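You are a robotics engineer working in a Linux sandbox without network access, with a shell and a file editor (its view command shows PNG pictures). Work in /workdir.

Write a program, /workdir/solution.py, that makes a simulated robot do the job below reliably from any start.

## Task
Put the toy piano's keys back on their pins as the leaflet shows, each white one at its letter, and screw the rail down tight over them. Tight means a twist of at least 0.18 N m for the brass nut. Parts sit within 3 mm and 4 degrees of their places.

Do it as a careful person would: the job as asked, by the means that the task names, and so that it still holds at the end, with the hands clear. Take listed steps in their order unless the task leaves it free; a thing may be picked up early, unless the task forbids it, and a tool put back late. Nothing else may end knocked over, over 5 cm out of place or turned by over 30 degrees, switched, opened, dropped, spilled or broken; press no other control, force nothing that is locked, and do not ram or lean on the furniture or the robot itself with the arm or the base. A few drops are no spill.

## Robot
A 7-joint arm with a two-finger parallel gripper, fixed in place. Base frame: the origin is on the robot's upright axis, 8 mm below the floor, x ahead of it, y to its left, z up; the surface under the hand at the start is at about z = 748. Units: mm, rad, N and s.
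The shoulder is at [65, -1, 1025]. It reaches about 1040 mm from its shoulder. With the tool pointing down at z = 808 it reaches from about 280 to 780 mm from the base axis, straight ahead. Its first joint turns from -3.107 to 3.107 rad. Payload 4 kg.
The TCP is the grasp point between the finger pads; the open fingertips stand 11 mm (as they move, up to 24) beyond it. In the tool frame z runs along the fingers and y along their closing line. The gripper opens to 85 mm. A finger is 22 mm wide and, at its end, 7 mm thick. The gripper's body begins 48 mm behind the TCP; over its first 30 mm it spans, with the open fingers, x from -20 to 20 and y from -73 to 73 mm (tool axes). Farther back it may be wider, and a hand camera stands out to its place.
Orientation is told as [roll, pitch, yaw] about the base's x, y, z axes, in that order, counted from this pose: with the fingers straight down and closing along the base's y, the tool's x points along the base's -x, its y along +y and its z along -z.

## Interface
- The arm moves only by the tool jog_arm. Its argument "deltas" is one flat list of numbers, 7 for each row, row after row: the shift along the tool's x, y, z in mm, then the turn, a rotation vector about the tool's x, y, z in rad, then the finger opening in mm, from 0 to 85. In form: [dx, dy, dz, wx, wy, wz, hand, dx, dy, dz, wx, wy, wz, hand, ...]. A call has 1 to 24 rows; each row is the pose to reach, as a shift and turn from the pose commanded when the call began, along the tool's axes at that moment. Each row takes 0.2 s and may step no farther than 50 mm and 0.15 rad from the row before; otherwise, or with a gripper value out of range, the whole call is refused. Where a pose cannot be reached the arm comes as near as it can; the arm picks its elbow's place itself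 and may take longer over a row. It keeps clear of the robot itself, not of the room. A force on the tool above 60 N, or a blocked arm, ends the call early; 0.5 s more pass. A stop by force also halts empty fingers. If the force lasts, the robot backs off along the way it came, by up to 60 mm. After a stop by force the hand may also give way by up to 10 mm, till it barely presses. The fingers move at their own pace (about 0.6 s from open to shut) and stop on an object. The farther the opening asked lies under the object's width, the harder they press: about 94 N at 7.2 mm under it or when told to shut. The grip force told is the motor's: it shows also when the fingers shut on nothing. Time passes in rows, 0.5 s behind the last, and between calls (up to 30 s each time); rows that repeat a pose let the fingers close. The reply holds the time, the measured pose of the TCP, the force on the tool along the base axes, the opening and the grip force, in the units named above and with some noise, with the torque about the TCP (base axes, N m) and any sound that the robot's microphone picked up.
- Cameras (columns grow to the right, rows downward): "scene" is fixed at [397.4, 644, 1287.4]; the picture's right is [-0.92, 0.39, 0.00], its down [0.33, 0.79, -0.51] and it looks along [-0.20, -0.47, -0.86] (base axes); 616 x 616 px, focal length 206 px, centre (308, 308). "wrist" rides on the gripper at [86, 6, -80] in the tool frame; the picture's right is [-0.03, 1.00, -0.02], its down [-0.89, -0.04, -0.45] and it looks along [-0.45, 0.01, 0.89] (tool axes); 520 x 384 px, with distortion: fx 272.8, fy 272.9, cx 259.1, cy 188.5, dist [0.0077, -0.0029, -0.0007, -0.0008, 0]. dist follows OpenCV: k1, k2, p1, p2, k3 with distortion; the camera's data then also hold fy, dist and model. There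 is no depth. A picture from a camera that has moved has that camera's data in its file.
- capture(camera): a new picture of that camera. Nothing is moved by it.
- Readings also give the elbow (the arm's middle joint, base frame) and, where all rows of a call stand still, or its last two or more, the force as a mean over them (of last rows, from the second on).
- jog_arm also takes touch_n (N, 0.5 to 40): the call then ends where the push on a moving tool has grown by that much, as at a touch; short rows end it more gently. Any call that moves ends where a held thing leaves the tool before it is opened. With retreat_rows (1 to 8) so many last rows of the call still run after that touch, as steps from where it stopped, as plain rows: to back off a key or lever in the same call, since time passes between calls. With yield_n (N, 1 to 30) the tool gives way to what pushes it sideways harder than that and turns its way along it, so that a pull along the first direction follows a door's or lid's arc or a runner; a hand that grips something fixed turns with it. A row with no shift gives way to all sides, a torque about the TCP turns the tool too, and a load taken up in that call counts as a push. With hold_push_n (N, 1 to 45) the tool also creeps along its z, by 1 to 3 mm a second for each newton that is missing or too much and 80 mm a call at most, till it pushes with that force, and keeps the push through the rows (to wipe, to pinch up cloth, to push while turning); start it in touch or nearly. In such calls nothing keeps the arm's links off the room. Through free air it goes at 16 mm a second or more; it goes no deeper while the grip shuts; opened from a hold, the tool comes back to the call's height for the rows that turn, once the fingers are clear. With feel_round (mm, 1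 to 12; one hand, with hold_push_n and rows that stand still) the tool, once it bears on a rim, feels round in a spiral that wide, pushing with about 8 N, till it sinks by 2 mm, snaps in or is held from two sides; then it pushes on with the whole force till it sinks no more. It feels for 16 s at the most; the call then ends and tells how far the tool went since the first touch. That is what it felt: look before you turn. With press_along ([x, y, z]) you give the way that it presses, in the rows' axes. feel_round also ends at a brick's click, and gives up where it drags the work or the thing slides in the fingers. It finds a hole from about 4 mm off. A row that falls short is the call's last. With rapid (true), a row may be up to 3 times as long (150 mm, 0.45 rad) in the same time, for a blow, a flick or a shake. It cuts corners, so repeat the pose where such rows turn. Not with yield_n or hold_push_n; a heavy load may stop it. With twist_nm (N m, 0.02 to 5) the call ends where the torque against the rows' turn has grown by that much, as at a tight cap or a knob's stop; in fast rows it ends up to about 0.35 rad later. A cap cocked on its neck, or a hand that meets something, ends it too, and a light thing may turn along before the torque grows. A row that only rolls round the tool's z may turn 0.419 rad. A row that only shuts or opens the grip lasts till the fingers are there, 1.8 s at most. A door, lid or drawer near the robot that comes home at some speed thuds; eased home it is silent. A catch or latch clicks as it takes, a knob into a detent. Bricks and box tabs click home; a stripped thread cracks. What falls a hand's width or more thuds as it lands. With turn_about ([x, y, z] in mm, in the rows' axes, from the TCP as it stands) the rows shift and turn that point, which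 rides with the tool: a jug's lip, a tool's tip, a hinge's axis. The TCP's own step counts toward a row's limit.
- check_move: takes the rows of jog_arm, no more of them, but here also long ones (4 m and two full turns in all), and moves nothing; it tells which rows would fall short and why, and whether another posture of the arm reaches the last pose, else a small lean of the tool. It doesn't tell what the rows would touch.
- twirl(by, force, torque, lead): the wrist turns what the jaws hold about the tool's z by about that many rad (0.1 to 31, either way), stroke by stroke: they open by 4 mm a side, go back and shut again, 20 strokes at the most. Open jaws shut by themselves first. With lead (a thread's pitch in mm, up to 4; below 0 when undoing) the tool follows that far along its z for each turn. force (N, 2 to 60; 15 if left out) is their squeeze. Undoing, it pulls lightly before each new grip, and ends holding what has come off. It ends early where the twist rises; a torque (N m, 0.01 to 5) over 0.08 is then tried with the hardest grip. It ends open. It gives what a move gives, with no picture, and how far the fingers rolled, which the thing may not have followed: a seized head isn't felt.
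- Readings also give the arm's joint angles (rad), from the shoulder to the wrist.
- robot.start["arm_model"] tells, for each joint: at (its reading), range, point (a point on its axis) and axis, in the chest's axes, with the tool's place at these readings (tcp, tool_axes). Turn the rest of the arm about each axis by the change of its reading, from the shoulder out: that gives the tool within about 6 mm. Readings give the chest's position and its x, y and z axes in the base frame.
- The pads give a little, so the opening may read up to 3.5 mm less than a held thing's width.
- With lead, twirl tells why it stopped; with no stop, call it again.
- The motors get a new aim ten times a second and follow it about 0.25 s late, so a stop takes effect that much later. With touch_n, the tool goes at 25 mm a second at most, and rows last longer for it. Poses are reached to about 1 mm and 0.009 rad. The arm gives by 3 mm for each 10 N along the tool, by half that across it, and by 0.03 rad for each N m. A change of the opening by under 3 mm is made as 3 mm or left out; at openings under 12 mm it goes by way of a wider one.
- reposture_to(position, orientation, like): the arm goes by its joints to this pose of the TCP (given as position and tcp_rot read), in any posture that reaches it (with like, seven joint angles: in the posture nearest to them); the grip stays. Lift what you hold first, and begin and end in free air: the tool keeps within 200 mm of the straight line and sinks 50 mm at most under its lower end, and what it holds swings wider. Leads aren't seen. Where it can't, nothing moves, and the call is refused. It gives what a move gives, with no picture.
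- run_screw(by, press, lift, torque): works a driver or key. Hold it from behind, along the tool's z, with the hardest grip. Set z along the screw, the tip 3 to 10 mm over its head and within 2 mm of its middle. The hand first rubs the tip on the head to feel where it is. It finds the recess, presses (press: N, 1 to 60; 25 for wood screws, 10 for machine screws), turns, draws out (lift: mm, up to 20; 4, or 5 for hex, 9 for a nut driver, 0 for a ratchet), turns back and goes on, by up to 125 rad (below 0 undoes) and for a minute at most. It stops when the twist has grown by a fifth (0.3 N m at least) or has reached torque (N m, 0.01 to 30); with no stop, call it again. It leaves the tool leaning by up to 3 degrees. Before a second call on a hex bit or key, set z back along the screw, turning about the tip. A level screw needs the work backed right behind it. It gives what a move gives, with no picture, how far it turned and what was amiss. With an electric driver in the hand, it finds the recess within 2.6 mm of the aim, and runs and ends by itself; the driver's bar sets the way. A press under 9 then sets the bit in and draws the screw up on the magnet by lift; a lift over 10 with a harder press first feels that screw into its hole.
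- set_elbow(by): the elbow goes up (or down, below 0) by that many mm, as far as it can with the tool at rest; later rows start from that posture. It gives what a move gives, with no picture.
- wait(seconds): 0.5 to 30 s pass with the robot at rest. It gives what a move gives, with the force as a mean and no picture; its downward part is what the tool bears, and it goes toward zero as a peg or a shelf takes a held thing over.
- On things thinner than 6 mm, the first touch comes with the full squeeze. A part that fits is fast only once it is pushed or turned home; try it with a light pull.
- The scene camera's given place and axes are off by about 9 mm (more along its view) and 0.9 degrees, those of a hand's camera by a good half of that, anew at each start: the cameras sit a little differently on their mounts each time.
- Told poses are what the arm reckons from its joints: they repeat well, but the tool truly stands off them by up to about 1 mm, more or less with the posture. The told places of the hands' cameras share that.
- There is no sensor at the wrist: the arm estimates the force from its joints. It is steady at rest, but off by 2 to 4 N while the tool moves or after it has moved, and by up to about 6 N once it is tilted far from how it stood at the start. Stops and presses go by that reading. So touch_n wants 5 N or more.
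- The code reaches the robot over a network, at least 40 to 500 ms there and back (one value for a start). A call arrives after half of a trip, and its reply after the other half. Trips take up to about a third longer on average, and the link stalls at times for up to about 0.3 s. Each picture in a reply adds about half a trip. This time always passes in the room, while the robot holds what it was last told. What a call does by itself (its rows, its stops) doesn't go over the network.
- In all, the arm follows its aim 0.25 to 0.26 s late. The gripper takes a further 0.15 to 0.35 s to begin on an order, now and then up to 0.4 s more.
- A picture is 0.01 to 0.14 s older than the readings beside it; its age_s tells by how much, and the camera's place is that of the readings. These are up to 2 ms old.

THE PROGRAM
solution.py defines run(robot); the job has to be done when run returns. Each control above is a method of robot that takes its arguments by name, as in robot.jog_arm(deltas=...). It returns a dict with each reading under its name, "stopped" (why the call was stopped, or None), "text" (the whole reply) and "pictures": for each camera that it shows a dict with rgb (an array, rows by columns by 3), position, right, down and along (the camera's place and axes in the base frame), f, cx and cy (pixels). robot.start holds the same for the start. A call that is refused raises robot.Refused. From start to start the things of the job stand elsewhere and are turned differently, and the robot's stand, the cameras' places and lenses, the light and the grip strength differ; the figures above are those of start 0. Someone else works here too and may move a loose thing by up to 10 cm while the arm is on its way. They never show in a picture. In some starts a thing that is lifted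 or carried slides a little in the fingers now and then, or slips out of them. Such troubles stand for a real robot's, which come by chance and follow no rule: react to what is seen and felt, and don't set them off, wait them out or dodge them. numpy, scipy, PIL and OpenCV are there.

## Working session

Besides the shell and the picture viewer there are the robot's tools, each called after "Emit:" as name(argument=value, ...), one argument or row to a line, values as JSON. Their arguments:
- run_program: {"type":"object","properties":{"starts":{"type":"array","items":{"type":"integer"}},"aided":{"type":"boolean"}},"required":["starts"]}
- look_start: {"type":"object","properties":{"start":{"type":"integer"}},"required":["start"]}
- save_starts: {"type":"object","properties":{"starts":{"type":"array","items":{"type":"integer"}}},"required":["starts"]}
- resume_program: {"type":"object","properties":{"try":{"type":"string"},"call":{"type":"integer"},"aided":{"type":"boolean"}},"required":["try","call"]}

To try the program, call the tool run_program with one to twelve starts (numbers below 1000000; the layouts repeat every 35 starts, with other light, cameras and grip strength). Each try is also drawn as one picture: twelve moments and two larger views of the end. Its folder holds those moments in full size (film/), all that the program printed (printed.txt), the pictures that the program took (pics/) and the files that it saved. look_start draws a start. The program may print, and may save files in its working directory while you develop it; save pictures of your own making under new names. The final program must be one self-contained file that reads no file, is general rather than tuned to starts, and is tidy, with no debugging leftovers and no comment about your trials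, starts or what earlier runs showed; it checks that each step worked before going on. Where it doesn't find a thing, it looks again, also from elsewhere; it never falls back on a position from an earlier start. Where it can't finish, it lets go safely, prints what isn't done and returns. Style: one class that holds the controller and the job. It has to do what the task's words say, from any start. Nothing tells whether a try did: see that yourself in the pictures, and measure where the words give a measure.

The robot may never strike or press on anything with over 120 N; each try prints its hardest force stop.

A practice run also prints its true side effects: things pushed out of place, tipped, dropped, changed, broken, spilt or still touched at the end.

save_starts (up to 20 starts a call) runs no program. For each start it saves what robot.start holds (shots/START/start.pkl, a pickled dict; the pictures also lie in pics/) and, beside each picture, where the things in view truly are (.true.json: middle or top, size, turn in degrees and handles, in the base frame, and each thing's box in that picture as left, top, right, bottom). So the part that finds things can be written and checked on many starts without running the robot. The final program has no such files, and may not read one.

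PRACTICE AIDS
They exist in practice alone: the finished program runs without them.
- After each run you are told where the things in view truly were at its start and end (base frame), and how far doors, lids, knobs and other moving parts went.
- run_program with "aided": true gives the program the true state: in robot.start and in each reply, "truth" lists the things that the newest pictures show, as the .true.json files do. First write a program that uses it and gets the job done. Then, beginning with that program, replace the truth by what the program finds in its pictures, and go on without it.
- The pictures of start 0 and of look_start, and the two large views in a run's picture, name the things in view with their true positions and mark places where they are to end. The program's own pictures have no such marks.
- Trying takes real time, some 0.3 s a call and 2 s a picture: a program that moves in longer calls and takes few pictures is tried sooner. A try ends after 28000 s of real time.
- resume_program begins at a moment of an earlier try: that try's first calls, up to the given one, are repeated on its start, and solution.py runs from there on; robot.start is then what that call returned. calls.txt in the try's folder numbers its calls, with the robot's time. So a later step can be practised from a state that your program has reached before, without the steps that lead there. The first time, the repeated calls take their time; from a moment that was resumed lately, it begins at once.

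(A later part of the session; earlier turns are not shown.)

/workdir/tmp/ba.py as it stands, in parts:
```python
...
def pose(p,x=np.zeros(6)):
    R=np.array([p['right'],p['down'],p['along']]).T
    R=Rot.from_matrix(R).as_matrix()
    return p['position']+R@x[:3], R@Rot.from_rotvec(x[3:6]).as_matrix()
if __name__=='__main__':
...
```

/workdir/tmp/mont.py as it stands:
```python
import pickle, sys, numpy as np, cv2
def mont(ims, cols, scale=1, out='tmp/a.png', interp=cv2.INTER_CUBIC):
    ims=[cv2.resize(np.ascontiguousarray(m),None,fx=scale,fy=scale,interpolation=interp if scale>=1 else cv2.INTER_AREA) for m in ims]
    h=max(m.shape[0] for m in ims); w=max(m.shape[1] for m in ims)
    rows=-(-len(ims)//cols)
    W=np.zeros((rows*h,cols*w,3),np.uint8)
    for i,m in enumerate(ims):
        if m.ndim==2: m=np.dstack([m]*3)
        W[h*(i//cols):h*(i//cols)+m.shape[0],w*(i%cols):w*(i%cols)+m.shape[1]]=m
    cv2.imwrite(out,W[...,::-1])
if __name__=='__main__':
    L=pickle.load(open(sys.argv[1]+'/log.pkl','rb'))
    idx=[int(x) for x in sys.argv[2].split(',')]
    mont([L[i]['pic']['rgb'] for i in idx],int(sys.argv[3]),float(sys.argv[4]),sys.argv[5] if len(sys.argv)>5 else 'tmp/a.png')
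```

View /workdir/tmp/a.png

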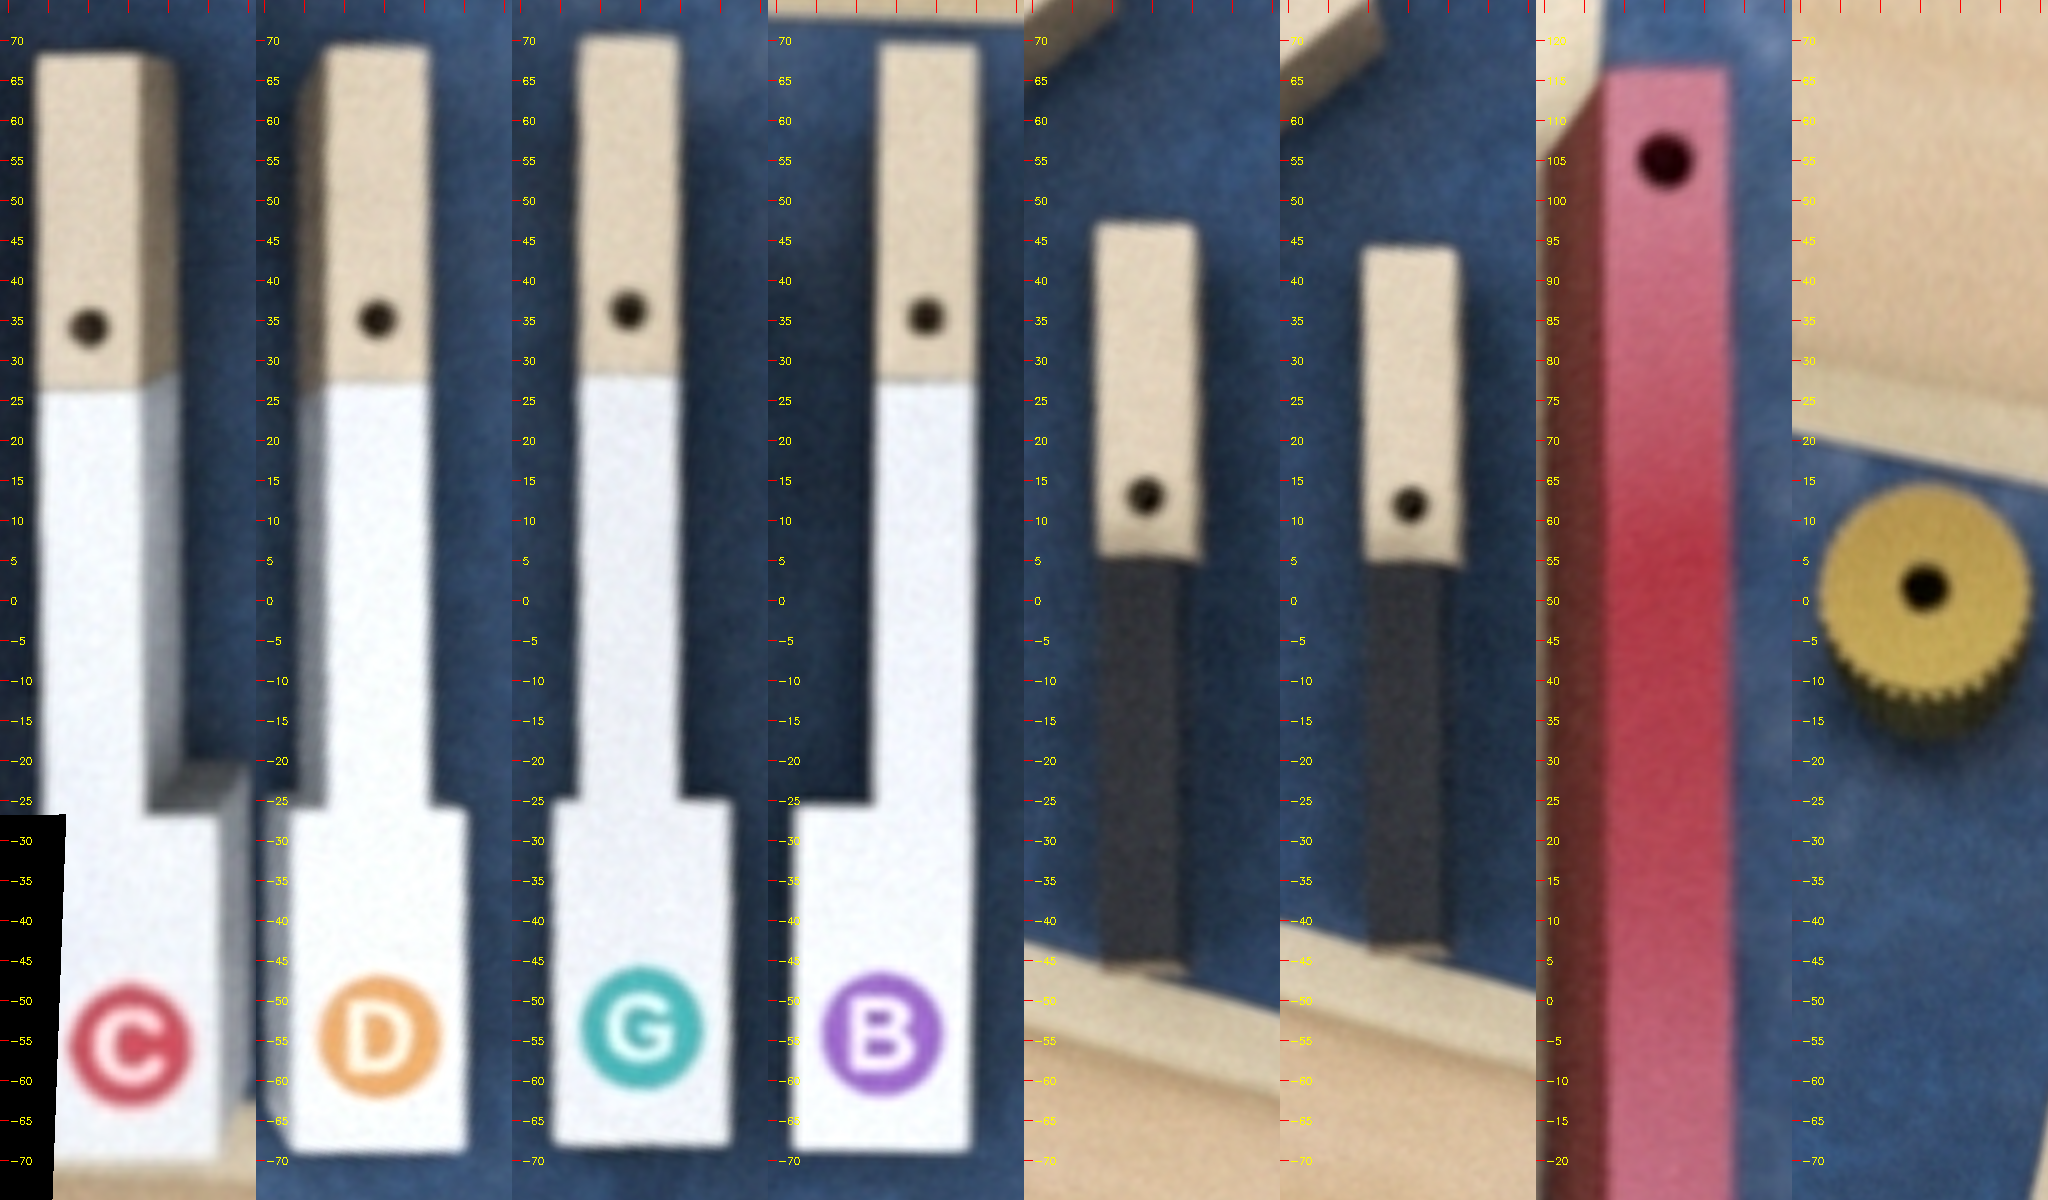

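```bash
cd /workdir; mkdir -p src; cat > src/a_geom.py <<'E'
"""Puts the toy piano's keys on their pins and screws the stop rail down over them.

Lengths are in mm and angles in rad.  A pose is a 4 x 4 matrix in the base frame.
The piano's frame lies on its key bed, in the middle of the row of pivot pins, with
x towards the treble and y towards the back.  A part's frame lies in its bottom face,
at its hole (the rail's: midway between its holes), with y along the part.
"""
from types import SimpleNamespace

import cv2
import numpy as np
from scipy import ndimage
from scipy.optimize import least_squares
from scipy.spatial.transform import Rotation

# The toy's proportions.  Its true size is measured and multiplies all of them.
PITCH = 23.5
GAP = 1.0
KEY_HEIGHT, SHARP_HEIGHT = 18.0, 29.0
TAIL, SEAM, SHOULDER, LETTER, FRONT = 35.0, -8.0, -63.0, -92.0, -107.0
BED_HEIGHT, MAT_HEIGHT = 19.2, 9.2
PIN_TOP, STUD_TOP = 31.5, 49.0
STUD_X, STUD_Y = 107.0, 26.0
RAIL_END, RAIL_WIDTH = 119.0, 16.0
NUT_RADIUS, NUT_HEIGHT = 13.3, 15.0
NAMES = ["C", "C#", "D", "D#", "E", "F", "F#", "G", "G#", "A", "A#", "B", "high C"]
WHITES = [name for name in NAMES if "#" not in name]
SLOTS = np.array([0.6] * 5 + [4 / 7] * 7 + [1.0]) * PITCH
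SLOT = dict(zip(NAMES, SLOTS))
PIN_X = dict(zip(NAMES, np.cumsum(SLOTS) - SLOTS / 2 - 4 * PITCH))
HEAD_X = {name: (i - 3.5) * PITCH for i, name in enumerate(WHITES)}

TABLE_GUESS = 742.0
SIZE_GUESS = 0.96
DOWN = np.diag([-1.0, 1.0, -1.0])
X, Y, Z = np.eye(3)


# ---------------------------------------------------------------- geometry

def frame(position=(0, 0, 0), turn=(0, 0, 0)):
    """A pose from a position and a rotation vector or matrix."""
    pose = np.eye(4)
    turn = np.asarray(turn, float)
    pose[:3, :3] = turn if turn.ndim == 2 else cv2.Rodrigues(turn)[0]
    pose[:3, 3] = position
    return pose


def inverse(pose):
    return frame(-pose[:3, 3] @ pose[:3, :3], pose[:3, :3].T)


def carry(pose, points):
    return np.asarray(points) @ pose[:3, :3].T + pose[:3, 3]


def turn_of(pose):
    return Rotation.from_matrix(pose[:3, :3]).as_rotvec()


def norm(vectors):
    return np.linalg.norm(vectors, axis=-1)


def unit(vectors):
    return vectors / (norm(vectors)[..., None] + 1e-9)


def wrap(angle):
    return (angle + np.pi) % (2 * np.pi) - np.pi


def heading(vector):
    return np.arctan2(vector[1], vector[0])


def raised(pose, by):
    return frame(by * Z) @ pose


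def shadowed(eye, points, pose, boxes):
    """Which points the boxes (given in the frame pose) hide from the eye."""
    back = inverse(pose)
    eye = carry(back, eye)
    rays = carry(back, points) - eye + 1e-9
    t = (boxes[:, :, None, :] - eye) / rays
    enter = np.minimum(t[:, 0], t[:, 1]).max(-1)
    leave = np.maximum(t[:, 0], t[:, 1]).min(-1)
    return ((enter < leave) & (enter < 1) & (leave > 0)).any(0)


def box_distance(points, pose, boxes):
    """Signed distance from each point to the nearest of the boxes."""
    local = carry(inverse(pose), points)
    over = np.maximum(boxes[:, None, 0] - local, local - boxes[:, None, 1])
    return (norm(np.maximum(over, 0)) + np.minimum(over.max(-1), 0)).min(0)


def grown(boxes, by):
    return boxes + np.array([[-by], [by]])


# ---------------------------------------------------------------- shapes
# An edge is cut into pieces.  A piece is a row: middle, half its length as a vector,
# and a radius, which is not zero for the outline of a rod.

def line(a, b, radius=0.0, piece=7.0):
    a, b = np.array(a, float), np.array(b, float)
    length = norm(b - a)
    count = max(1, round(length / piece))
    half = (b - a) / length * (length - 2.4) / (2 * count)
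    return [[*(a + b) / 2 + (2 * i + 1 - count) * half, *half, radius] for i in range(count)]


def ring(middle, radius, count=12):
    angles = np.arange(count) * 2 * np.pi / count
    return [[*np.add(middle, [radius * c, radius * s, 0]), -0.15 * radius * s, 0.15 * radius * c, 0, 0]
            for c, s in zip(np.cos(angles), np.sin(angles))]


def loop(corners):
    return [row for a, b in zip(corners, [*corners[1:], corners[0]])
            if norm(np.subtract(a, b)) > 3 for row in line(a, b)]


def prism(outline, bottom, top):
    edges = loop([(x, y, bottom) for x, y in outline]) + loop([(x, y, top) for x, y in outline])
    return edges + [row for x, y in outline for row in line((x, y, bottom), (x, y, top))]


def case_shape():
    edges = []
    for y in (-108.5, -93.8, -84.2, -48.8, -39.2, -4.8, 4.8, 63.0):
        edges += line((-90, y, 0), (90, y, 0), piece=12)
    for name in WHITES[1:-1]:
        edges += ring((HEAD_X[name], -119.0, 0), 8.3)
    for side in (-1, 1):
        edges += line((side * 94.5, -106, 0), (side * 94.5, 60, 0))
        for radius in (-3.0, 3.0):
            edges += line((side * STUD_X, STUD_Y, 22), (side * STUD_X, STUD_Y, 47), radius, 4)
    boxes = [[(-119, -111, -BED_HEIGHT), (-95, 63, 18)], [(95, -111, -BED_HEIGHT), (119, 63, 18)],
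             [(-119, 63, -BED_HEIGHT), (119, 92, 48.5)], [(-119, -130, -BED_HEIGHT), (119, 63, 0)]]
    return SimpleNamespace(edges=np.array(edges), boxes=np.array(boxes, float))


def tip_reach(opening):
    """How far the fingertips stand beyond the TCP."""
    return np.sqrt(57.0 ** 2 - (opening / 2 - 6) ** 2) - 32.8


def hand_boxes(opening):
    """The gripper as boxes in the tool's frame."""
    tip, pad = tip_reach(opening), opening / 2
    finger = np.array([[(-11, pad, tip - 12), (11, pad + 7.5, tip)],
                       [(-11, pad, tip - 38), (11, pad + 14, tip - 12)],
                       [(-20, min(pad, 12), -48), (20, min(pad + 45, 73), tip - 38)]])
    other = (finger * (1, -1, 1))
    return np.concatenate([finger, np.sort(other, axis=1), [[(-38, -73, -120), (38, 73, -48)]]])
E
cat > src/b_vision.py <<'E'


# ---------------------------------------------------------------- pictures

def make_view(picture):
    axes = np.array([picture["right"], picture["down"], picture["along"]]).T
    told = frame(picture["position"], Rotation.from_matrix(axes).as_matrix())
    return SimpleNamespace(
        image=picture["rgb"].astype(np.float32), told=told, pose=told, blinds=[],
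        focal=np.array([picture["f"], picture.get("fy", picture["f"])]),
        centre=np.array([picture["cx"], picture["cy"]]), lens=picture.get("dist", np.zeros(5)))


def project(view, points, pose=None):
    pose = view.pose if pose is None else pose
    local = (points - pose[:3, 3]) @ pose[:3, :3]
    depth = np.maximum(local[..., 2], 1e-3)
    x, y = np.clip(local[..., 0] / depth, -1.6, 1.6), np.clip(local[..., 1] / depth, -1.6, 1.6)
    k1, k2, p1, p2, k3 = view.lens
    r2 = np.minimum(x * x + y * y, 2.0)
    radial = 1 + r2 * (k1 + r2 * (k2 + r2 * k3))
    bent = np.stack([x * radial + 2 * p1 * x * y + p2 * (r2 + 2 * x * x),
                     y * radial + 2 * p2 * x * y + p1 * (r2 + 2 * y * y)], -1)
    return bent * view.focal + view.centre


def in_sight(view, points, blinds=()):
    """Which points lie in the picture, hidden neither by the hand nor by the blinds."""
    pixels = project(view, points)
    seen = ((pixels > 5) & (pixels < np.array(view.image.shape[1::-1]) - 6)).all(-1)
    for pose, boxes in [*view.blinds, *blinds]:
        seen[seen] = ~shadowed(view.pose[:3, 3], points[seen], pose, boxes)
    return seen


def sample(image, pixels, how=cv2.INTER_LINEAR):
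    """The image's values at pixels, an array of shape (rows, ..., 2)."""
    grid = pixels.reshape(len(pixels), -1, 2).astype(np.float32)
    values = cv2.remap(image, grid, None, how, borderMode=cv2.BORDER_REPLICATE)
    return values.reshape(pixels.shape[:-1] + image.shape[2:])


def plan_view(view, plane, half, step):
    """The picture laid onto the xy plane of a pose: colours, where seen, and the points."""
    xs, ys = np.meshgrid(*(np.arange(-h, h + 1e-6, step) for h in half))
    points = carry(plane, np.dstack([xs, ys, 0 * xs]))
    coarse = points[::3, ::3]
    seen = in_sight(view, coarse.reshape(-1, 3)).reshape(coarse.shape[:2])
    seen = seen.repeat(3, 0).repeat(3, 1)[:xs.shape[0], :xs.shape[1]]
    return sample(view.image, project(view, points)), seen, points


def spot_case(view, middle, half, size):
    """The likeliest pose of the red case on its blue mat, and a score from 0 to 1."""
    step = 5.0
    colours, seen, points = plan_view(view, frame(middle), (half, half), step)
    r, g, b = np.log(colours + 8).transpose(2, 0, 1)
    red = (np.clip((r - g - 0.25) / 0.2, 0, 1) * (g - b < 0.3) * seen).astype(np.float32)
    blue = (np.clip((b - r - 0.1) / 0.15, 0, 1) * seen).astype(np.float32)
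    wood = ((1 - red) * (1 - blue) * seen).astype(np.float32)
    xs, ys = np.meshgrid(*[np.arange(-45, 46) * step / size] * 2)
    best = (0.0, np.eye(4))
    for yaw in np.radians(np.arange(0, 360, 4)):
        x = np.abs(xs * np.cos(yaw) + ys * np.sin(yaw))
        y = ys * np.cos(yaw) - xs * np.sin(yaw)
        case = (x < 119) & (y > -130) & (y < 92)
        bed = (x < 95) & (y > -108) & (y < 63)
        zones = (red, case & ~bed & (y > -108)), (wood, bed), (blue, ~case & (x < 150) & (y > -160) & (y < 60))
        score = np.prod([cv2.filter2D(layer, -1, (zone / zone.sum()).astype(np.float32))
                         for layer, zone in zones], axis=0)
        peak = np.unravel_index(score.argmax(), score.shape)
        if score[peak] > best[0]:
            best = (score[peak], frame(points[peak], yaw * Z))
    return best[1], best[0]


def find_edges(view, shape, pose, size, reach, blinds=()):
    """Looks across each piece of edge in sight for the picture's edge, up to reach pixels off."""
    eye = carry(inverse(pose), view.pose[:3, 3]) / size
    middles, halves, radii = shape.edges[:, :3], shape.edges[:, 3:6], shape.edges[:, 6:]
    middles = middles + radii * unit(np.cross(halves, middles - eye))
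    own = (pose, grown(shape.boxes * size, -0.1))
    index = np.flatnonzero(in_sight(view, carry(pose, middles * size), [own, *blinds]))
    if len(index) == 0:
        return None
    spread = np.linspace(-0.8, 0.8, 5)[:, None]
    pixels = project(view, carry(pose, (middles[index, None] + spread * halves[index, None]) * size))
    normals = unit(pixels[:, -1] - pixels[:, 0])[:, ::-1] * (1, -1)
    offsets = np.arange(-reach - 1.5, reach + 1.6, 0.5)
    across = pixels[:, :, None] + offsets[:, None] * normals[:, None, None]
    profile = sample(view.image, across, cv2.INTER_CUBIC).mean(1)
    slope = norm(profile[:, 3:] - profile[:, :-3])
    left, mid, right = slope[:, :-2], slope[:, 1:-1], slope[:, 2:]
    places = offsets[1:-4] + 0.75
    merit = np.sqrt(mid) * (mid >= left) * (mid > right) * np.exp(-0.5 * (places / reach) ** 2)
    pick = np.arange(len(index)), merit.argmax(1)
    bend = np.minimum(left[pick] + right[pick] - 2 * mid[pick], -1e-6)
    shift = places[pick[1]] + np.clip(0.25 * (left[pick] - right[pick]) / bend, -0.3, 0.3)
    weight = np.clip((mid[pick] - 3) / 12, 0, 1) * (merit[pick] > 0)
    return SimpleNamespace(view=view, index=index, points=middles[index], normals=normals, shift=shift,
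                           pixels=pixels[:, 2] + shift[:, None] * normals, weight=weight)


def robust_solve(misses, weights, guess, spread, tolerance, steps=3):
    """Gauss-Newton on misses(x), in pixels, with outliers faded and x held near 0 by spread."""
    x = np.array(guess, float)
    spread = np.asarray(spread, float)
    miss = misses(x)
    slopes = np.array([(misses(x + step) - miss) / 1e-3 for step in np.diag(spread * 1e-3)]).T
    for _ in range(steps):
        trust = weights / (1 + (miss / tolerance) ** 2) ** 2 / max(tolerance, 0.7) ** 2
        normal = slopes.T @ (slopes * trust[:, None]) + np.eye(len(x))
        step = -np.linalg.solve(normal, slopes.T @ (trust * miss) + x / spread)
        x, miss = x + step * spread, miss + slopes @ step
    return x, miss


def edge_misses(found, pose, size, camera=None):
    pixels = project(found.view, carry(pose, found.points * size), camera)
    return ((pixels - found.pixels) * found.normals).sum(-1)


def fit_case(views, pose, size, mount, reaches, mount_spread):
    """Fits the level case's pose and size together with the hand camera's mounting error.

    Returns them and the share of the case's edges that the pictures bear out.
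    """
    shape = case_shape()
    spread = [30, 30, 15, 0.2, 0.03, *[mount_spread] * 3, *[mount_spread / 400] * 3]
    x = np.r_[0, 0, 0, 0, size - SIZE_GUESS, mount[:3, 3], turn_of(mount)]

    def state(x):
        return pose @ frame(x[:3], x[3] * Z), SIZE_GUESS + x[4], frame(x[5:8], x[8:])

    def misses(x):
        case, scale, error = state(x)
        return np.concatenate([edge_misses(f, case, scale, f.view.told @ error) for f in found])

    share = 0.0
    for reach in reaches:
        case, size, mount = state(x)
        for view in views:
            view.pose = view.told @ mount
        found = [f for f in (find_edges(view, shape, case, size, reach) for view in views) if f]
        if not found:
            break
        weights = np.concatenate([f.weight for f in found])
        x, miss = robust_solve(misses, weights, x, spread, reach / 2)
        share = np.mean((np.abs(miss) < 1) & (weights > 0.2))
    return *state(x), share
E
cat > tmp/t1.py <<'E'
import sys,pickle,time,json; sys.path.insert(0,'tmp')
from mont import mont
exec(open('src/a_geom.py').read()+open('src/b_vision.py').read())
def draw(v,shape,pose,size,sc=1):
    im=cv2.resize(v.image.astype(np.uint8),None,fx=sc,fy=sc,interpolation=cv2.INTER_CUBIC)
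    f=find_edges(v,shape,pose,size,2)
    if f:
        for p in project(v,carry(pose,f.points*size)): cv2.circle(im,tuple(np.round(((p+.5)*sc-.5)*16).astype(int)),12,(0,255,0),-1,cv2.LINE_AA,4)
    return im
if __name__=='__main__':
  for s in range(35):
    d=pickle.load(open(f'shots/{s}/start.pkl','rb'))
    t0=time.time(); o=[]
    for c in ('scene','wrist'):
        v=make_view(d['pictures'][c])
        P,sc=spot_case(v,(200,0,TABLE_GUESS+42),750,SIZE_GUESS)
        o+=[np.round(P[:2,3]),round(np.degrees(heading(P[:,0]))),round(float(sc),2)]
    print(s,*o,round(time.time()-t0,1))
E
python3 tmp/t1.py
```

```text
0 [315. 445.] -48 0.67 [330. 445.] -48 0.69 2.3
1 [385. 415.] -40 0.67 [390. 380.] -40 0.23 2.1
2 [385. 520.] -52 0.25 [390. 520.] -44 0.32 2.0
3 [465. 420.] -52 0.51 [295. 520.] -128 0.08 2.0
4 [340. 435.] -44 0.55 [355. 415.] -44 0.1 1.9
5 [395. 335.] -40 0.24 [390. 380.] -44 0.31 1.9
6 [395. 310.] -52 0.28 [400. 350.] -52 0.53 1.9
7 [360. 360.] -44 0.24 [400. 415.] -44 0.17 1.9
8 [330. 545.] -40 0.7 [320. 545.] -40 0.73 2.0
9 [435. 465.] -44 0.56 [420. 440.] -44 0.44 2.0
10 [515. 395.] -44 0.54 [490. 415.] -44 0.45 2.1
11 [260. 465.] -40 0.18 [295. 480.] -40 0.19 2.0
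12 [400. 365.] -44 0.59 [535. 245.] 56 0.02 2.0
13 [395. 370.] -44 0.64 [395. 370.] -44 0.12 1.9
14 [520.  35.] -88 0.2 [ 570. -140.] 0 0.09 2.0
15 [545.   5.] -88 0.36 [530.  20.] -88 0.13 1.9
16 [495. 375.] -52 0.4 [470. 370.] -52 0.32 1.9
17 [560. -60.] -84 0.47 [560. -25.] -88 0.42 1.9
18 [440. 390.] -44 0.63 [585. 260.] 44 0.05 1.9
19 [350. 430.] -48 0.55 [330. 440.] -48 0.49 1.9
20 [325. 490.] -36 0.65 [325. 480.] -36 0.25 2.0
21 [455. 330.] -48 0.37 [600. 225.] 40 0.1 1.9
22 [475. 375.] -56 0.47 [475. 375.] -52 0.36 2.0
23 [355. 360.] -48 0.26 [475. 215.] 28 0.04 1.9
24 [540. 470.] -52 0.58 [355. 545.] -136 0.1 1.9
25 [475. 390.] -140 0.16 [465. 380.] -52 0.21 1.9
26 [360. 460.] -44 0.49 [330. 415.] -52 0.24 1.9
27 [395. 530.] -44 0.68 [405. 525.] -44 0.15 1.9
28 [495. 405.] -48 0.63 [490. 400.] -52 0.56 1.9
29 [435. 465.] -52 0.4 [530. 290.] 36 0.1 1.8
30 [440. 465.] -52 0.73 [415. 470.] -52 0.69 1.9
31 [460. 345.] -52 0.53 [445. 345.] -52 0.38 1.9
32 [325. 535.] -40 0.62 [505. 450.] 52 0.08 1.8
33 [430. 400.] -52 0.6 [590. 300.] 36 0.09 1.8
34 [350. 360.] -44 0.27 [385. 380.] -48 0.32 1.8
```

```bash
cd /workdir; cat > src/d_ctrl.py <<'E'


# ---------------------------------------------------------------- the job

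class Unfinished(Exception):
    """The job can't be carried on."""


class PianoJob:
    """Drives the arm and its cameras through the leaflet's steps."""

    def __init__(self, robot):
        self.robot = robot
        self.read(robot.start)
        self.opening = min(85.0, self.reply["opening"])
        self.shoulder = np.array(self.reply["chest position"]) + (60, 0, 0)
        self.bracket = inverse(self.tool) @ make_view(self.picture("wrist")).told
        self.mount = np.eye(4)
        self.case = np.eye(4)
        self.size = SIZE_GUESS

    # ------------------------------------------------------------ moving

    def read(self, reply):
        self.reply = reply
        self.tool = frame(reply["position"], Rotation.from_euler("xyz", reply["tcp_rot"]).as_matrix() @ DOWN)
        return reply

    def follow(self, poses, **options):
        """Leads the tool through poses, one row each.  Returns why it stopped, or None."""
        for first in range(0, len(poses), 24):
            back = inverse(poses[first - 1] if first else self.tool)
            steps = [back @ pose for pose in poses[first:first + 24]]
            deltas = [float(v) for step in steps for v in (*step[:3, 3], *turn_of(step), self.opening)]
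            if self.read(self.robot.jog_arm(deltas=deltas, **options))["stopped"]:
                break
        return self.reply["stopped"]

    def twist(self, pose):
        """How far the wrist is turned from the middle of its range at a pose."""
        return wrap(heading(pose[:, 1]) + np.pi / 2 - heading(pose[:3, 3] - self.shoulder))

    def move(self, goal, opening=None, stride=45.0, rest=0, **options):
        """Goes straight to a pose, turning the way round that the wrist allows."""
        if opening is not None:
            self.opening = opening
        start = self.tool
        before, after = self.twist(start), self.twist(goal)
        if abs(before) > 2 and before * self.reply["joint angles"][6] < 0:
            before -= np.sign(before) * 2 * np.pi
        spin = wrap(heading(goal[:, 1]) - heading(start[:, 1]))
        if abs(before + wrap(after - before)) < np.pi + 0.2:
            after = before + wrap(after - before)
        sweep = wrap(heading(goal[:3, 3] - self.shoulder) - heading(start[:3, 3] - self.shoulder))
        spin += 2 * np.pi * round((after - before + sweep - spin) / (2 * np.pi))
        lean = turn_of(inverse(start) @ frame(turn=-spin * Z) @ goal)
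        shift = goal[:3, 3] - start[:3, 3]
        count = int(max(norm(shift) / stride, (abs(spin) + norm(lean)) / 0.14)) + 1
        shares = np.arange(1, count + 1) / count
        if count > 2 and stride > 20:
            shares = np.r_[shares - 0.5 / count, 1]
        poses = [frame(start[:3, 3] + u * shift, u * spin * Z) @ frame(turn=start[:3, :3]) @ frame(turn=u * lean)
                 for u in shares]
        return self.follow(poses + poses[-1:] * rest, **options)

    def reaches(self, pose):
        return 270 < norm(carry(pose, -310 * Z) - self.shoulder) < 718

    # ------------------------------------------------------------ looking

    def picture(self, camera):
        return self.robot.capture(camera=camera)["pictures"][camera]

    def snap(self):
        view = make_view(self.picture("wrist"))
        view.pose = view.told @ self.mount
        view.tool = view.told @ inverse(self.bracket)
        view.blinds = [(view.tool, grown(hand_boxes(self.reply["opening"]), 1.5))]
        return view

    def viewpoint(self, target, distance, yaw, slant=0.0):
        """The tool's pose for a look at target from the side yaw, slant off the vertical."""
        camera = self.bracket @ self.mount
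        sight = camera[:3, :3] @ unit(np.array([0, -0.12, 1]))
        lean = -np.arctan2(sight[0], sight[2]) - slant
        pose = frame(target, yaw * Z) @ frame(turn=np.pi * X) @ frame(turn=lean * Y)
        pose = pose @ frame(-distance * sight - camera[:3, 3])
        outward = unit((target - self.shoulder) * (1, 1, 0))
        for _ in range(30):
            if self.reaches(pose):
                break
            way = np.sign(norm(carry(pose, -310 * Z) - self.shoulder) - 500)
            pose = frame(target, 0.03 * way * np.cross(outward, Z)) @ frame(-target) @ pose
        return pose

    def look(self, target, distance, yaw, slant=0.0):
        self.move(self.viewpoint(target, distance, yaw, slant), rest=1)
        return self.snap()

    def find_case(self):
        """Finds the case and calibrates the hand camera on it."""
        height = TABLE_GUESS + 42
        guess, _ = spot_case(make_view(self.picture("scene")), (200, 0, height), 750, self.size)
        spots = [guess[:3, 3]] + [np.array([560 * np.cos(a), 560 * np.sin(a), height]) for a in (0.8, 0, -0.8, 1.5)]
        for spot in spots:
            for _ in range(2):
                view = self.look(spot, 420, heading(spot))
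                case, score = spot_case(view, spot, 400, self.size)
                spot, off = case[:3, 3], norm(case[:3, 3] - spot)
                if score < 0.1 or off < 90:
                    break
            if score > 0.2 and self.measure_case(view, raised(case, -12)):
                return
        raise Unfinished("the piano is not to be seen")

    def measure_case(self, overview, case):
        case, size, _, share = fit_case([overview], case, self.size, self.mount, (8, 8, 5, 3, 2), 0.01)
        print('first', share, size, case[:3,3])
        if share < 0.5:
            return False
        views = [overview]
        back = heading(case[:, 1])
        for distance, side, slant in ((280, 0, 0.3), (230, 1.4, 0.55), (230, 0.7, -0.1), (230, -1.4, 0.55),
                                      (230, 0, 0.3)):
            views.append(self.look(carry(case, (0, -30, 0)), distance, back + side, slant))
            case, size, mount, share = fit_case(views, case, size, self.mount, (10, 8, 5, 3, 2, 1.5), 6)
            self.mount = mount
            print(share, size, case[:3,3], mount[:3,3], turn_of(mount))
        self.case, self.size = case, size
        return share > 0.7
E
cat > src/z_debug.py <<'E'

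import pickle, time, traceback
np.set_printoptions(precision=2, suppress=True, linewidth=200)
class Spy:
    def __init__(s, robot):
        s._r = robot; s.start = robot.start; s.Refused = robot.Refused; s.log = []; s.last = robot.start
    def __getattr__(s, name):
        f = getattr(s._r, name)
        def call(**kw):
            r = f(**kw)
            if name == 'capture':
                p = dict(r['pictures'][kw['camera']])
                p['png'] = cv2.imencode('.png', p.pop('rgb'))[1]
                s.log.append(dict(cam=kw['camera'], pic=p, truth=r.get('truth'), opening=s.last['opening'], clock=s.last['clock'],
                                  tag='/'.join(x.name for x in traceback.extract_stack()[-7:-2]),
                                  state={k: getattr(getattr(s, '__dict__').get('job'), k, None) for k in ('mount', 'case', 'size', 'bracket')}))
            elif 'position' in r: s.last = r
            return r
        return call
def run(robot):
    spy = Spy(robot); t0 = time.time()
    job = spy.job = PianoJob(spy)
    try:
        experiment(job)
    finally:
        pickle.dump(spy.log, open('log.pkl', 'wb'))
        print('real', round(time.time() - t0), 'cpu', round(time.process_time()), 'pics', len(spy.log))
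E
cat > src/exp1.py <<'E'
def experiment(s):
    s.find_case()
    back = heading(s.case[:, 1])
    for x, y, d in ((-270, 10, 340), (-330, -130, 340), (0, -160, 340), (330, -130, 340), (400, 10, 340), (240, 10, 340)):
        s.look(carry(s.case, (x, y, 0)), d, back)
        print(s.reply['joint angles'], s.reply['stopped'])
    s.move(s.case @ frame((0, -65, 100), np.pi/2*Z) @ frame(turn=np.pi*X), opening=13)
    goal = s.case @ frame((0, -65, 45), np.pi/2*Z) @ frame(turn=np.pi*X)
    for k in range(4):
        s.move(goal, rest=1)
        e = inverse(goal) @ s.tool
        print('err', e[:3, 3], turn_of(e) * 1000, s.reply['force'])
    s.snap()
    s.move(raised(goal, -30), stride=2, touch_n=5)
    print(s.reply['stopped'], (inverse(s.case) @ s.tool)[:3, 3], s.reply['force'])
    s.read(s.robot.wait(seconds=.5))
    print((inverse(s.case) @ s.tool)[:3, 3], s.reply['force'])
    s.move(raised(goal, 60))
E
cat src/a_geom.py src/b_vision.py src/d_ctrl.py src/z_debug.py src/exp1.py > solution.py
```

```text
(no output)
```

Emit:
run_program(
  starts=[1,6,32],
  aided=true,
)

```text
start 1: the program ran to its end; ended at 56 s after 35 calls; force stops 0; side effects: none; picture: runs/005_start1/film.png
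truly, at the start (base frame, mm): white piano key middle [670.0, 242.0, 762.0], turned 122.0 degrees; black piano key middle [189.0, 407.0, 767.0], turned 10.0 degrees; white piano key middle [558.0, 272.0, 762.0], turned -51.0 degrees; black piano key middle [117.0, 421.0, 767.0], turned 133.0 degrees; white piano key middle [599.0, 230.0, 762.0], turned 127.0 degrees; white piano key middle [185.0, 569.0, 762.0], turned 157.0 degrees; black piano key middle [60.0, 470.0, 767.0], turned -166.0 degrees; white piano key middle [233.0, 562.0, 762.0], turned 161.0 degrees; black piano key middle [419.0, 187.0, 767.0], turned -54.0 degrees; white piano key middle [527.0, 303.0, 762.0], turned -49.0 degrees; black piano key middle [465.0, 139.0, 767.0], turned 93.0 degrees; white piano key middle [131.0, 622.0, 762.0], turned 158.0 degrees; white piano key middle [266.0, 512.0, 762.0], turned -40.0 degrees; stop rail middle [260.0, 247.0, 762.0], turned 146.0 degrees; brass nut middle [735.0, 234.0, 751.0], turned 58.0 degrees; brass nut middle [666.0, 104.0, 751.0], turned -106.0 degrees
truly, at the end (base frame, mm): white piano key middle [670.0, 242.0, 762.0], turned 122.0 degrees; black piano key middle [189.0, 407.0, 767.0], turned 10.0 degrees; white piano key middle [558.0, 272.0, 762.0], turned -51.0 degrees; black piano key middle [117.0, 421.0, 767.0], turned 133.0 degrees; white piano key middle [599.0, 230.0, 762.0], turned 127.0 degrees; white piano key middle [185.0, 569.0, 762.0], turned 157.0 degrees; black piano key middle [60.0, 470.0, 767.0], turned -166.0 degrees; white piano key middle [233.0, 562.0, 762.0], turned 161.0 degrees; black piano key middle [419.0, 187.0, 767.0], turned -54.0 degrees; white piano key middle [527.0, 303.0, 762.0], turned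 -49.0 degrees; black piano key middle [465.0, 139.0, 767.0], turned 93.0 degrees; white piano key middle [131.0, 622.0, 762.0], turned 158.0 degrees; white piano key middle [266.0, 512.0, 762.0], turned -40.0 degrees; stop rail middle [260.0, 247.0, 762.0], turned 146.0 degrees; brass nut middle [735.0, 234.0, 751.0], turned 58.0 degrees; toy piano case middle [377.0, 382.0, 787.0], turned -38.0 degrees
first 0.7992424242424242 0.9659533857161975 [383.58 403.78 775.35]
0.7026515151515151 0.9719331981595407 [385.1  396.33 771.45] [-1.69 -4.27  3.06] [-0.02  0.02 -0.02]
0.8322147651006712 0.9720854778142002 [384.65 395.45 773.82] [ 1.63 -1.1  -9.23] [-0.01  0.02 -0.  ]
0.9534192269573836 0.976430605575289 [388.21 396.7  770.19] [ 4.18 -6.12 -9.25] [-0.01  0.01  0.  ]
0.959709911361805 0.9752990197610156 [388.12 396.68 770.2 ] [ 4.25 -6.03 -8.85] [-0.01  0.01 -0.  ]
0.9461794019933555 0.9749001741377208 [388.11 396.67 770.2 ] [ 4.21 -5.92 -8.79] [-0.01  0.02 -0.  ]
[1.545, 0.389, 0.016, 1.555, 0.225, 0.937, -0.733] None
[1.545, 0.304, -0.422, 1.723, 0.476, 1.019, -1.257] None
[1.002, -0.202, 0.096, 2.231, 0.026, 0.789, -0.01] None
[0.49, 0.332, 0.737, 1.728, -0.576, 1.087, 1.368] None
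[0.428, 0.663, 0.675, 1.208, -0.7, 1.269, 1.189] None
[0.819, 0.414, 0.717, 1.614, -0.574, 1.023, 0.988] None
err [ 0.39 -0.01 -0.9 ] [ 6.01 -1.98  5.64] [0.5, 0.1, 0.7]
err [ 0.47 -0.08 -0.  ] [-4.01 -3.99 -3.37] [0.7, 0.5, 0.5]
err [-0.59 -0.14  0.2 ] [ 0.01  7.   -3.37] [-0.3, 1.1, 0.1]
err [ 0.39 -0.01 -0.2 ] [-2.99 -3.01  4.63] [-0.4, 0.7, 0.0]
stopped in row 14: the force on the tool changed by as much as was asked; the commanded pose now lies on the row's line, as far along as the tool got [  0.44 -65.52  24.4 ] [0.0, -0.1, 0.6]
[  0.24 -65.43  24.4 ] [0.0, 0.2, -0.2]
real 47 cpu 3 pics 15

start 6: the program ran to its end; ended at 53 s after 35 calls; force stops 0; side effects: none; picture: runs/005_start6/film.png
truly, at the start (base frame, mm): white piano key middle [538.0, 233.0, 753.0], turned -51.0 degrees; black piano key middle [181.0, 386.0, 759.0], turned 91.0 degrees; white piano key middle [613.0, 169.0, 753.0], turned 137.0 degrees; black piano key middle [164.0, 444.0, 759.0], turned 132.0 degrees; white piano key middle [228.0, 614.0, 753.0], turned -51.0 degrees; white piano key middle [574.0, 197.0, 753.0], turned -44.0 degrees; black piano key middle [126.0, 487.0, 759.0], turned -23.0 degrees; white piano key middle [332.0, 486.0, 753.0], turned -50.0 degrees; black piano key middle [409.0, 116.0, 759.0], turned 139.0 degrees; white piano key middle [312.0, 531.0, 753.0], turned -59.0 degrees; black piano key middle [444.0, 75.0, 759.0], turned 119.0 degrees; white piano key middle [250.0, 556.0, 753.0], turned -53.0 degrees; white piano key middle [670.0, 80.0, 751.0], turned 47.0 degrees; stop rail middle [285.0, 226.0, 753.0], turned -65.0 degrees; brass nut middle [517.0, -76.0, 743.0], turned 36.0 degrees; brass nut middle [528.0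, -1.0, 752.0], turned 18.0 degrees
truly, at the end (base frame, mm): white piano key middle [538.0, 233.0, 753.0], turned -51.0 degrees; black piano key middle [181.0, 386.0, 759.0], turned 91.0 degrees; white piano key middle [613.0, 169.0, 753.0], turned 137.0 degrees; black piano key middle [164.0, 444.0, 759.0], turned 132.0 degrees; white piano key middle [228.0, 614.0, 753.0], turned -51.0 degrees; white piano key middle [574.0, 197.0, 753.0], turned -44.0 degrees; black piano key middle [126.0, 487.0, 759.0], turned -23.0 degrees; white piano key middle [332.0, 486.0, 753.0], turned -50.0 degrees; black piano key middle [409.0, 116.0, 759.0], turned 139.0 degrees; white piano key middle [312.0, 531.0, 753.0], turned -59.0 degrees; black piano key middle [444.0, 75.0, 759.0], turned 119.0 degrees; white piano key middle [250.0, 556.0, 753.0], turned -53.0 degrees; white piano key middle [670.0, 80.0, 751.0], turned 47.0 degrees; stop rail middle [285.0, 226.0, 753.0], turned -65.0 degrees; brass nut middle [517.0, -76.0, 743.0], turned 36.0 degrees; brass nut middle [528.0, -1.0, 752.0], turned 18.0 degrees
first 0.8825757575757576 0.9506145067195173 [408.94 343.89 766.84]
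0.9393939393939394 0.9623759656479747 [411.09 346.19 766.37] [ 0.08  4.9  -5.59] [ 0.02 -0.    0.  ]
0.9484126984126984 0.9607557127148492 [413.59 345.11 762.94] [ 2.09  0.01 -2.32] [ 0.01 -0.    0.01]
0.9591633466135459 0.9626218292905045 [413.76 345.05 762.3 ] [ 1.86 -0.36 -2.44] [0.01 0.   0.01]
0.9650974025974026 0.9628002877610039 [413.66 345.44 762.52] [ 2.21 -0.62 -2.73] [0.01 0.   0.  ]
0.9572192513368984 0.9634553086215348 [413.67 345.46 762.57] [ 2.19 -0.7  -3.07] [0.01 0.   0.  ]
[1.669, 0.471, 0.459, 1.445, -0.079, 1.065, -0.562] None
[1.639, 0.349, -0.075, 1.597, 0.269, 1.084, -1.148] None
[1.227, -0.209, 0.288, 2.203, 0.148, 0.911, -0.335] None
[0.634, 0.302, 1.108, 1.831, -0.55, 1.121, 1.349] None
[0.419, 0.648, 0.948, 1.333, -0.752, 1.328, 1.229] None
[0.908, 0.431, 1.049, 1.682, -0.6, 1.11, 0.99] None
err [0.38 0.43 0.47] [2.   0.   2.25] [-4.6, 0.1, 0.0]
err [-0.04 -0.16 -0.93] [2.   2.   2.25] [-4.3, 1.1, -0.2]
err [-0.48 -0.26  0.57] [ 2.   -0.01 -7.75] [-1.3, -0.2, -0.6]
err [0.64 0.26 0.17] [-4.   -5.    1.24] [-3.7, 2.0, -1.4]
stopped in row 10: the force on the tool changed by as much as was asked; the commanded pose now lies on the row's line, as far along as the tool got [  0.27 -64.5   28.23] [-1.3, -0.3, 0.7]
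[  0.21 -64.58  28.33] [-1.3, -0.4, 0.5]
real 42 cpu 3 pics 15

start 32: the program ran to its end; ended at 52 s after 35 calls; force stops 0; side effects: none; picture: runs/005_start32/film.png
truly, at the start (base frame, mm): white piano key middle [83.0, 743.0, 766.0], turned -4.0 degrees; black piano key middle [102.0, 531.0, 771.0], turned -42.0 degrees; white piano key middle [138.0, 680.0, 766.0], turned -14.0 degrees; black piano key middle [90.0, 558.0, 771.0], turned 137.0 degrees; white piano key middle [458.0, 444.0, 766.0], turned -30.0 degrees; white piano key middle [191.0, 666.0, 766.0], turned -31.0 degrees; black piano key middle [50.0, 598.0, 771.0], turned 171.0 degrees; white piano key middle [237.0, 646.0, 766.0], turned 136.0 degrees; black piano key middle [360.0, 295.0, 771.0], turned 130.0 degrees; white piano key middle [688.0, 364.0, 757.0], turned -107.0 degrees; black piano key middle [407.0, 292.0, 771.0], turned -59.0 degrees; white piano key middle [504.0, 389.0, 766.0], turned -33.0 degrees; white piano key middle [542.0, 363.0, 766.0], turned 139.0 degrees; stop rail middle [216.0, 369.0, 766.0], turned 150.0 degrees; brass nut middle [524.0, 246.0, 764.0], turned -30.0 degrees; brass nut middle [420.0, 169.0, 764.0], turned 27.0 degrees
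truly, at the end (base frame, mm): white piano key middle [83.0, 743.0, 766.0], turned -4.0 degrees; black piano key middle [102.0, 531.0, 771.0], turned -42.0 degrees; white piano key middle [138.0, 680.0, 766.0], turned -14.0 degrees; black piano key middle [90.0, 558.0, 771.0], turned 137.0 degrees; white piano key middle [458.0, 444.0, 766.0], turned -30.0 degrees; white piano key middle [191.0, 666.0, 766.0], turned -31.0 degrees; black piano key middle [50.0, 598.0, 771.0], turned 171.0 degrees; white piano key middle [237.0, 646.0, 766.0], turned 136.0 degrees; black piano key middle [360.0, 295.0, 771.0], turned 130.0 degrees; black piano key middle [407.0, 292.0, 771.0], turned -59.0 degrees; white piano key middle [504.0, 389.0, 766.0], turned -33.0 degrees; white piano key middle [542.0, 363.0, 766.0], turned 139.0 degrees; stop rail middle [216.0, 369.0, 766.0], turned 150.0 degrees; brass nut middle [420.0, 169.0, 764.0], turned 27.0 degrees; blue project board middle [299.0, 482.0, 753.0], turned -39.0 degrees; toy piano case middle [320.0, 508.0, 790.0], turned -39.0 degrees
first 0.8939393939393939 0.9567875490763799 [326.84 519.06 770.22]
0.9318181818181818 0.97661503867136 [320.34 520.79 762.82] [ 0.45 -1.56 -1.39] [-0.01 -0.02  0.02]
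0.8046875 0.9435697184575642 [318.92 519.   767.35] [-1.05  1.34  4.42] [-0.   -0.01  0.01]
0.7734375 0.9259992849728063 [318.05 518.78 770.17] [-2.24  2.84  5.96] [-0.   -0.01  0.01]
0.7221337579617835 0.9256410269408448 [319.14 519.56 771.32] [-1.01  3.11  4.21] [ 0.   -0.01  0.01]
0.759075907590759 0.9288145190405712 [319.92 519.24 771.71] [-1.72  3.49  2.24] [ 0.   -0.01  0.01]
[1.868, 0.688, 0.513, 1.124, -0.103, 1.084, -0.602] None
[1.73, 0.571, -0.265, 1.293, 0.517, 1.15, -1.251] None
[1.133, -0.005, -0.166, 2.072, 0.229, 0.747, -0.571] None
[0.593, 0.176, 0.456, 1.885, -0.431, 0.853, 0.965] None
[0.536, 0.531, 0.445, 1.384, -0.546, 1.031, 0.927] None
[0.895, 0.368, 0.447, 1.632, -0.386, 0.85, 0.581] None
err [0.54 0.5  0.11] [2.   0.   3.72] [0.0, 1.1, -0.9]
err [-0.36  0.21  0.61] [ 2.   -0.   -4.28] [0.5, 0.1, -0.4]
err [-0.22  0.22 -0.49] [ 2.   -0.   -4.28] [-0.4, 0.2, -0.4]
err [-0.13  0.01  0.51] [ 2.   -2.    3.72] [0.2, 2.0, -1.1]
stopped in row 11: the force on the tool changed by as much as was asked; the commanded pose now lies on the row's line, as far along as the tool got [ -0.5  -64.52  27.19] [0.1, 0.1, 0.4]
[ -0.49 -64.37  27.19] [0.2, 0.4, 0.0]
real 46 cpu 3 pics 15
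```

```bash
cd /workdir; cat > src/exp2.py <<'E'
def experiment(s):
    s.move(frame((330, 400, 900), 0.85*Z) @ frame(turn=np.pi*X), opening=13)
    T0 = s.tool
    def go(rows, **kw):
        s.read(s.robot.jog_arm(deltas=[float(x) for r in rows for x in [*r, 13]], **kw))
        e = inverse(T0) @ s.tool
        print(np.array(rows[-1])*[1,1,1,1e3,1e3,1e3], len(rows), '->', e[:3, 3], (turn_of(e) * 1000).round(0))
    z = np.zeros(6); I = np.eye(6)
    for k in range(3): go([z])
    go([z]*5)
    s.read(s.robot.wait(seconds=2)); e = inverse(T0) @ s.tool; print(e[:3, 3], turn_of(e) * 1000)
    for d in (.3, .3, .3, -.3, -.3, -.3, .1, .1, .1, 1, 1, -1, -1): go([I[1]*d])
    for d in (.3, .3, -.3, -.3): go([I[0]*d]*3)
    for d in (.002, .002, .002, -.002, -.002, -.002): go([I[5]*d])
    for d in (10, 10, -10, -10, 3, 3, 3): go([I[2]*d*k/5 for k in range(1,6)])
    for d in (5, 5, 5): go([I[2]*d*k/5 for k in range(1,6)], touch_n=8)
E
cat src/a_geom.py src/b_vision.py src/d_ctrl.py src/z_debug.py src/exp2.py > solution.py
cat > tmp/lib.py <<'E'
import sys,pickle,time,json,glob,os; sys.path.insert(0,'/workdir/tmp')
from mont import mont
for _f in sorted(glob.glob('/workdir/src/[a-e]_*.py')): exec(compile(open(_f).read(),_f,'exec'))
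np.set_printoptions(precision=2, suppress=True, linewidth=200)
def draw(v,shape,pose,size,sc=1,im=None,col=(0,255,0)):
    if im is None: im=cv2.resize(v.image.astype(np.uint8),None,fx=sc,fy=sc,interpolation=cv2.INTER_CUBIC)
    f=find_edges(v,shape,pose,size,2)
    if f:
        for p in project(v,carry(pose,f.points*size)): cv2.circle(im,tuple(np.round(((p+.5)*sc-.5)*16).astype(int)),10,col,-1,cv2.LINE_AA,4)
    return im
def load(run):
    L=pickle.load(open(f'/workdir/runs/{run}/log.pkl','rb')); V=[]
    st=L[-1]['state']
    for l in L:
        p=dict(l['pic']); p['rgb']=cv2.imdecode(p['png'],1)
        v=make_view(p); v.l=l
        if l['cam']=='wrist':
            v.pose=v.told@st['mount']; v.tool=v.told@inverse(st['bracket']); v.blinds=[(v.tool,grown(hand_boxes(l['opening']),1.5))]
        V.append(v)
    return V,SimpleNamespace(**st)
E
cat > tmp/t2.py <<'E'
exec(open('tmp/lib.py').read())
V,st=load('005_start32')
mont([draw(v,case_shape(),st.case,st.size,1.25) for v in V[2:8]],3)
E
python3 tmp/t2.py
```

```text
(no output)
```

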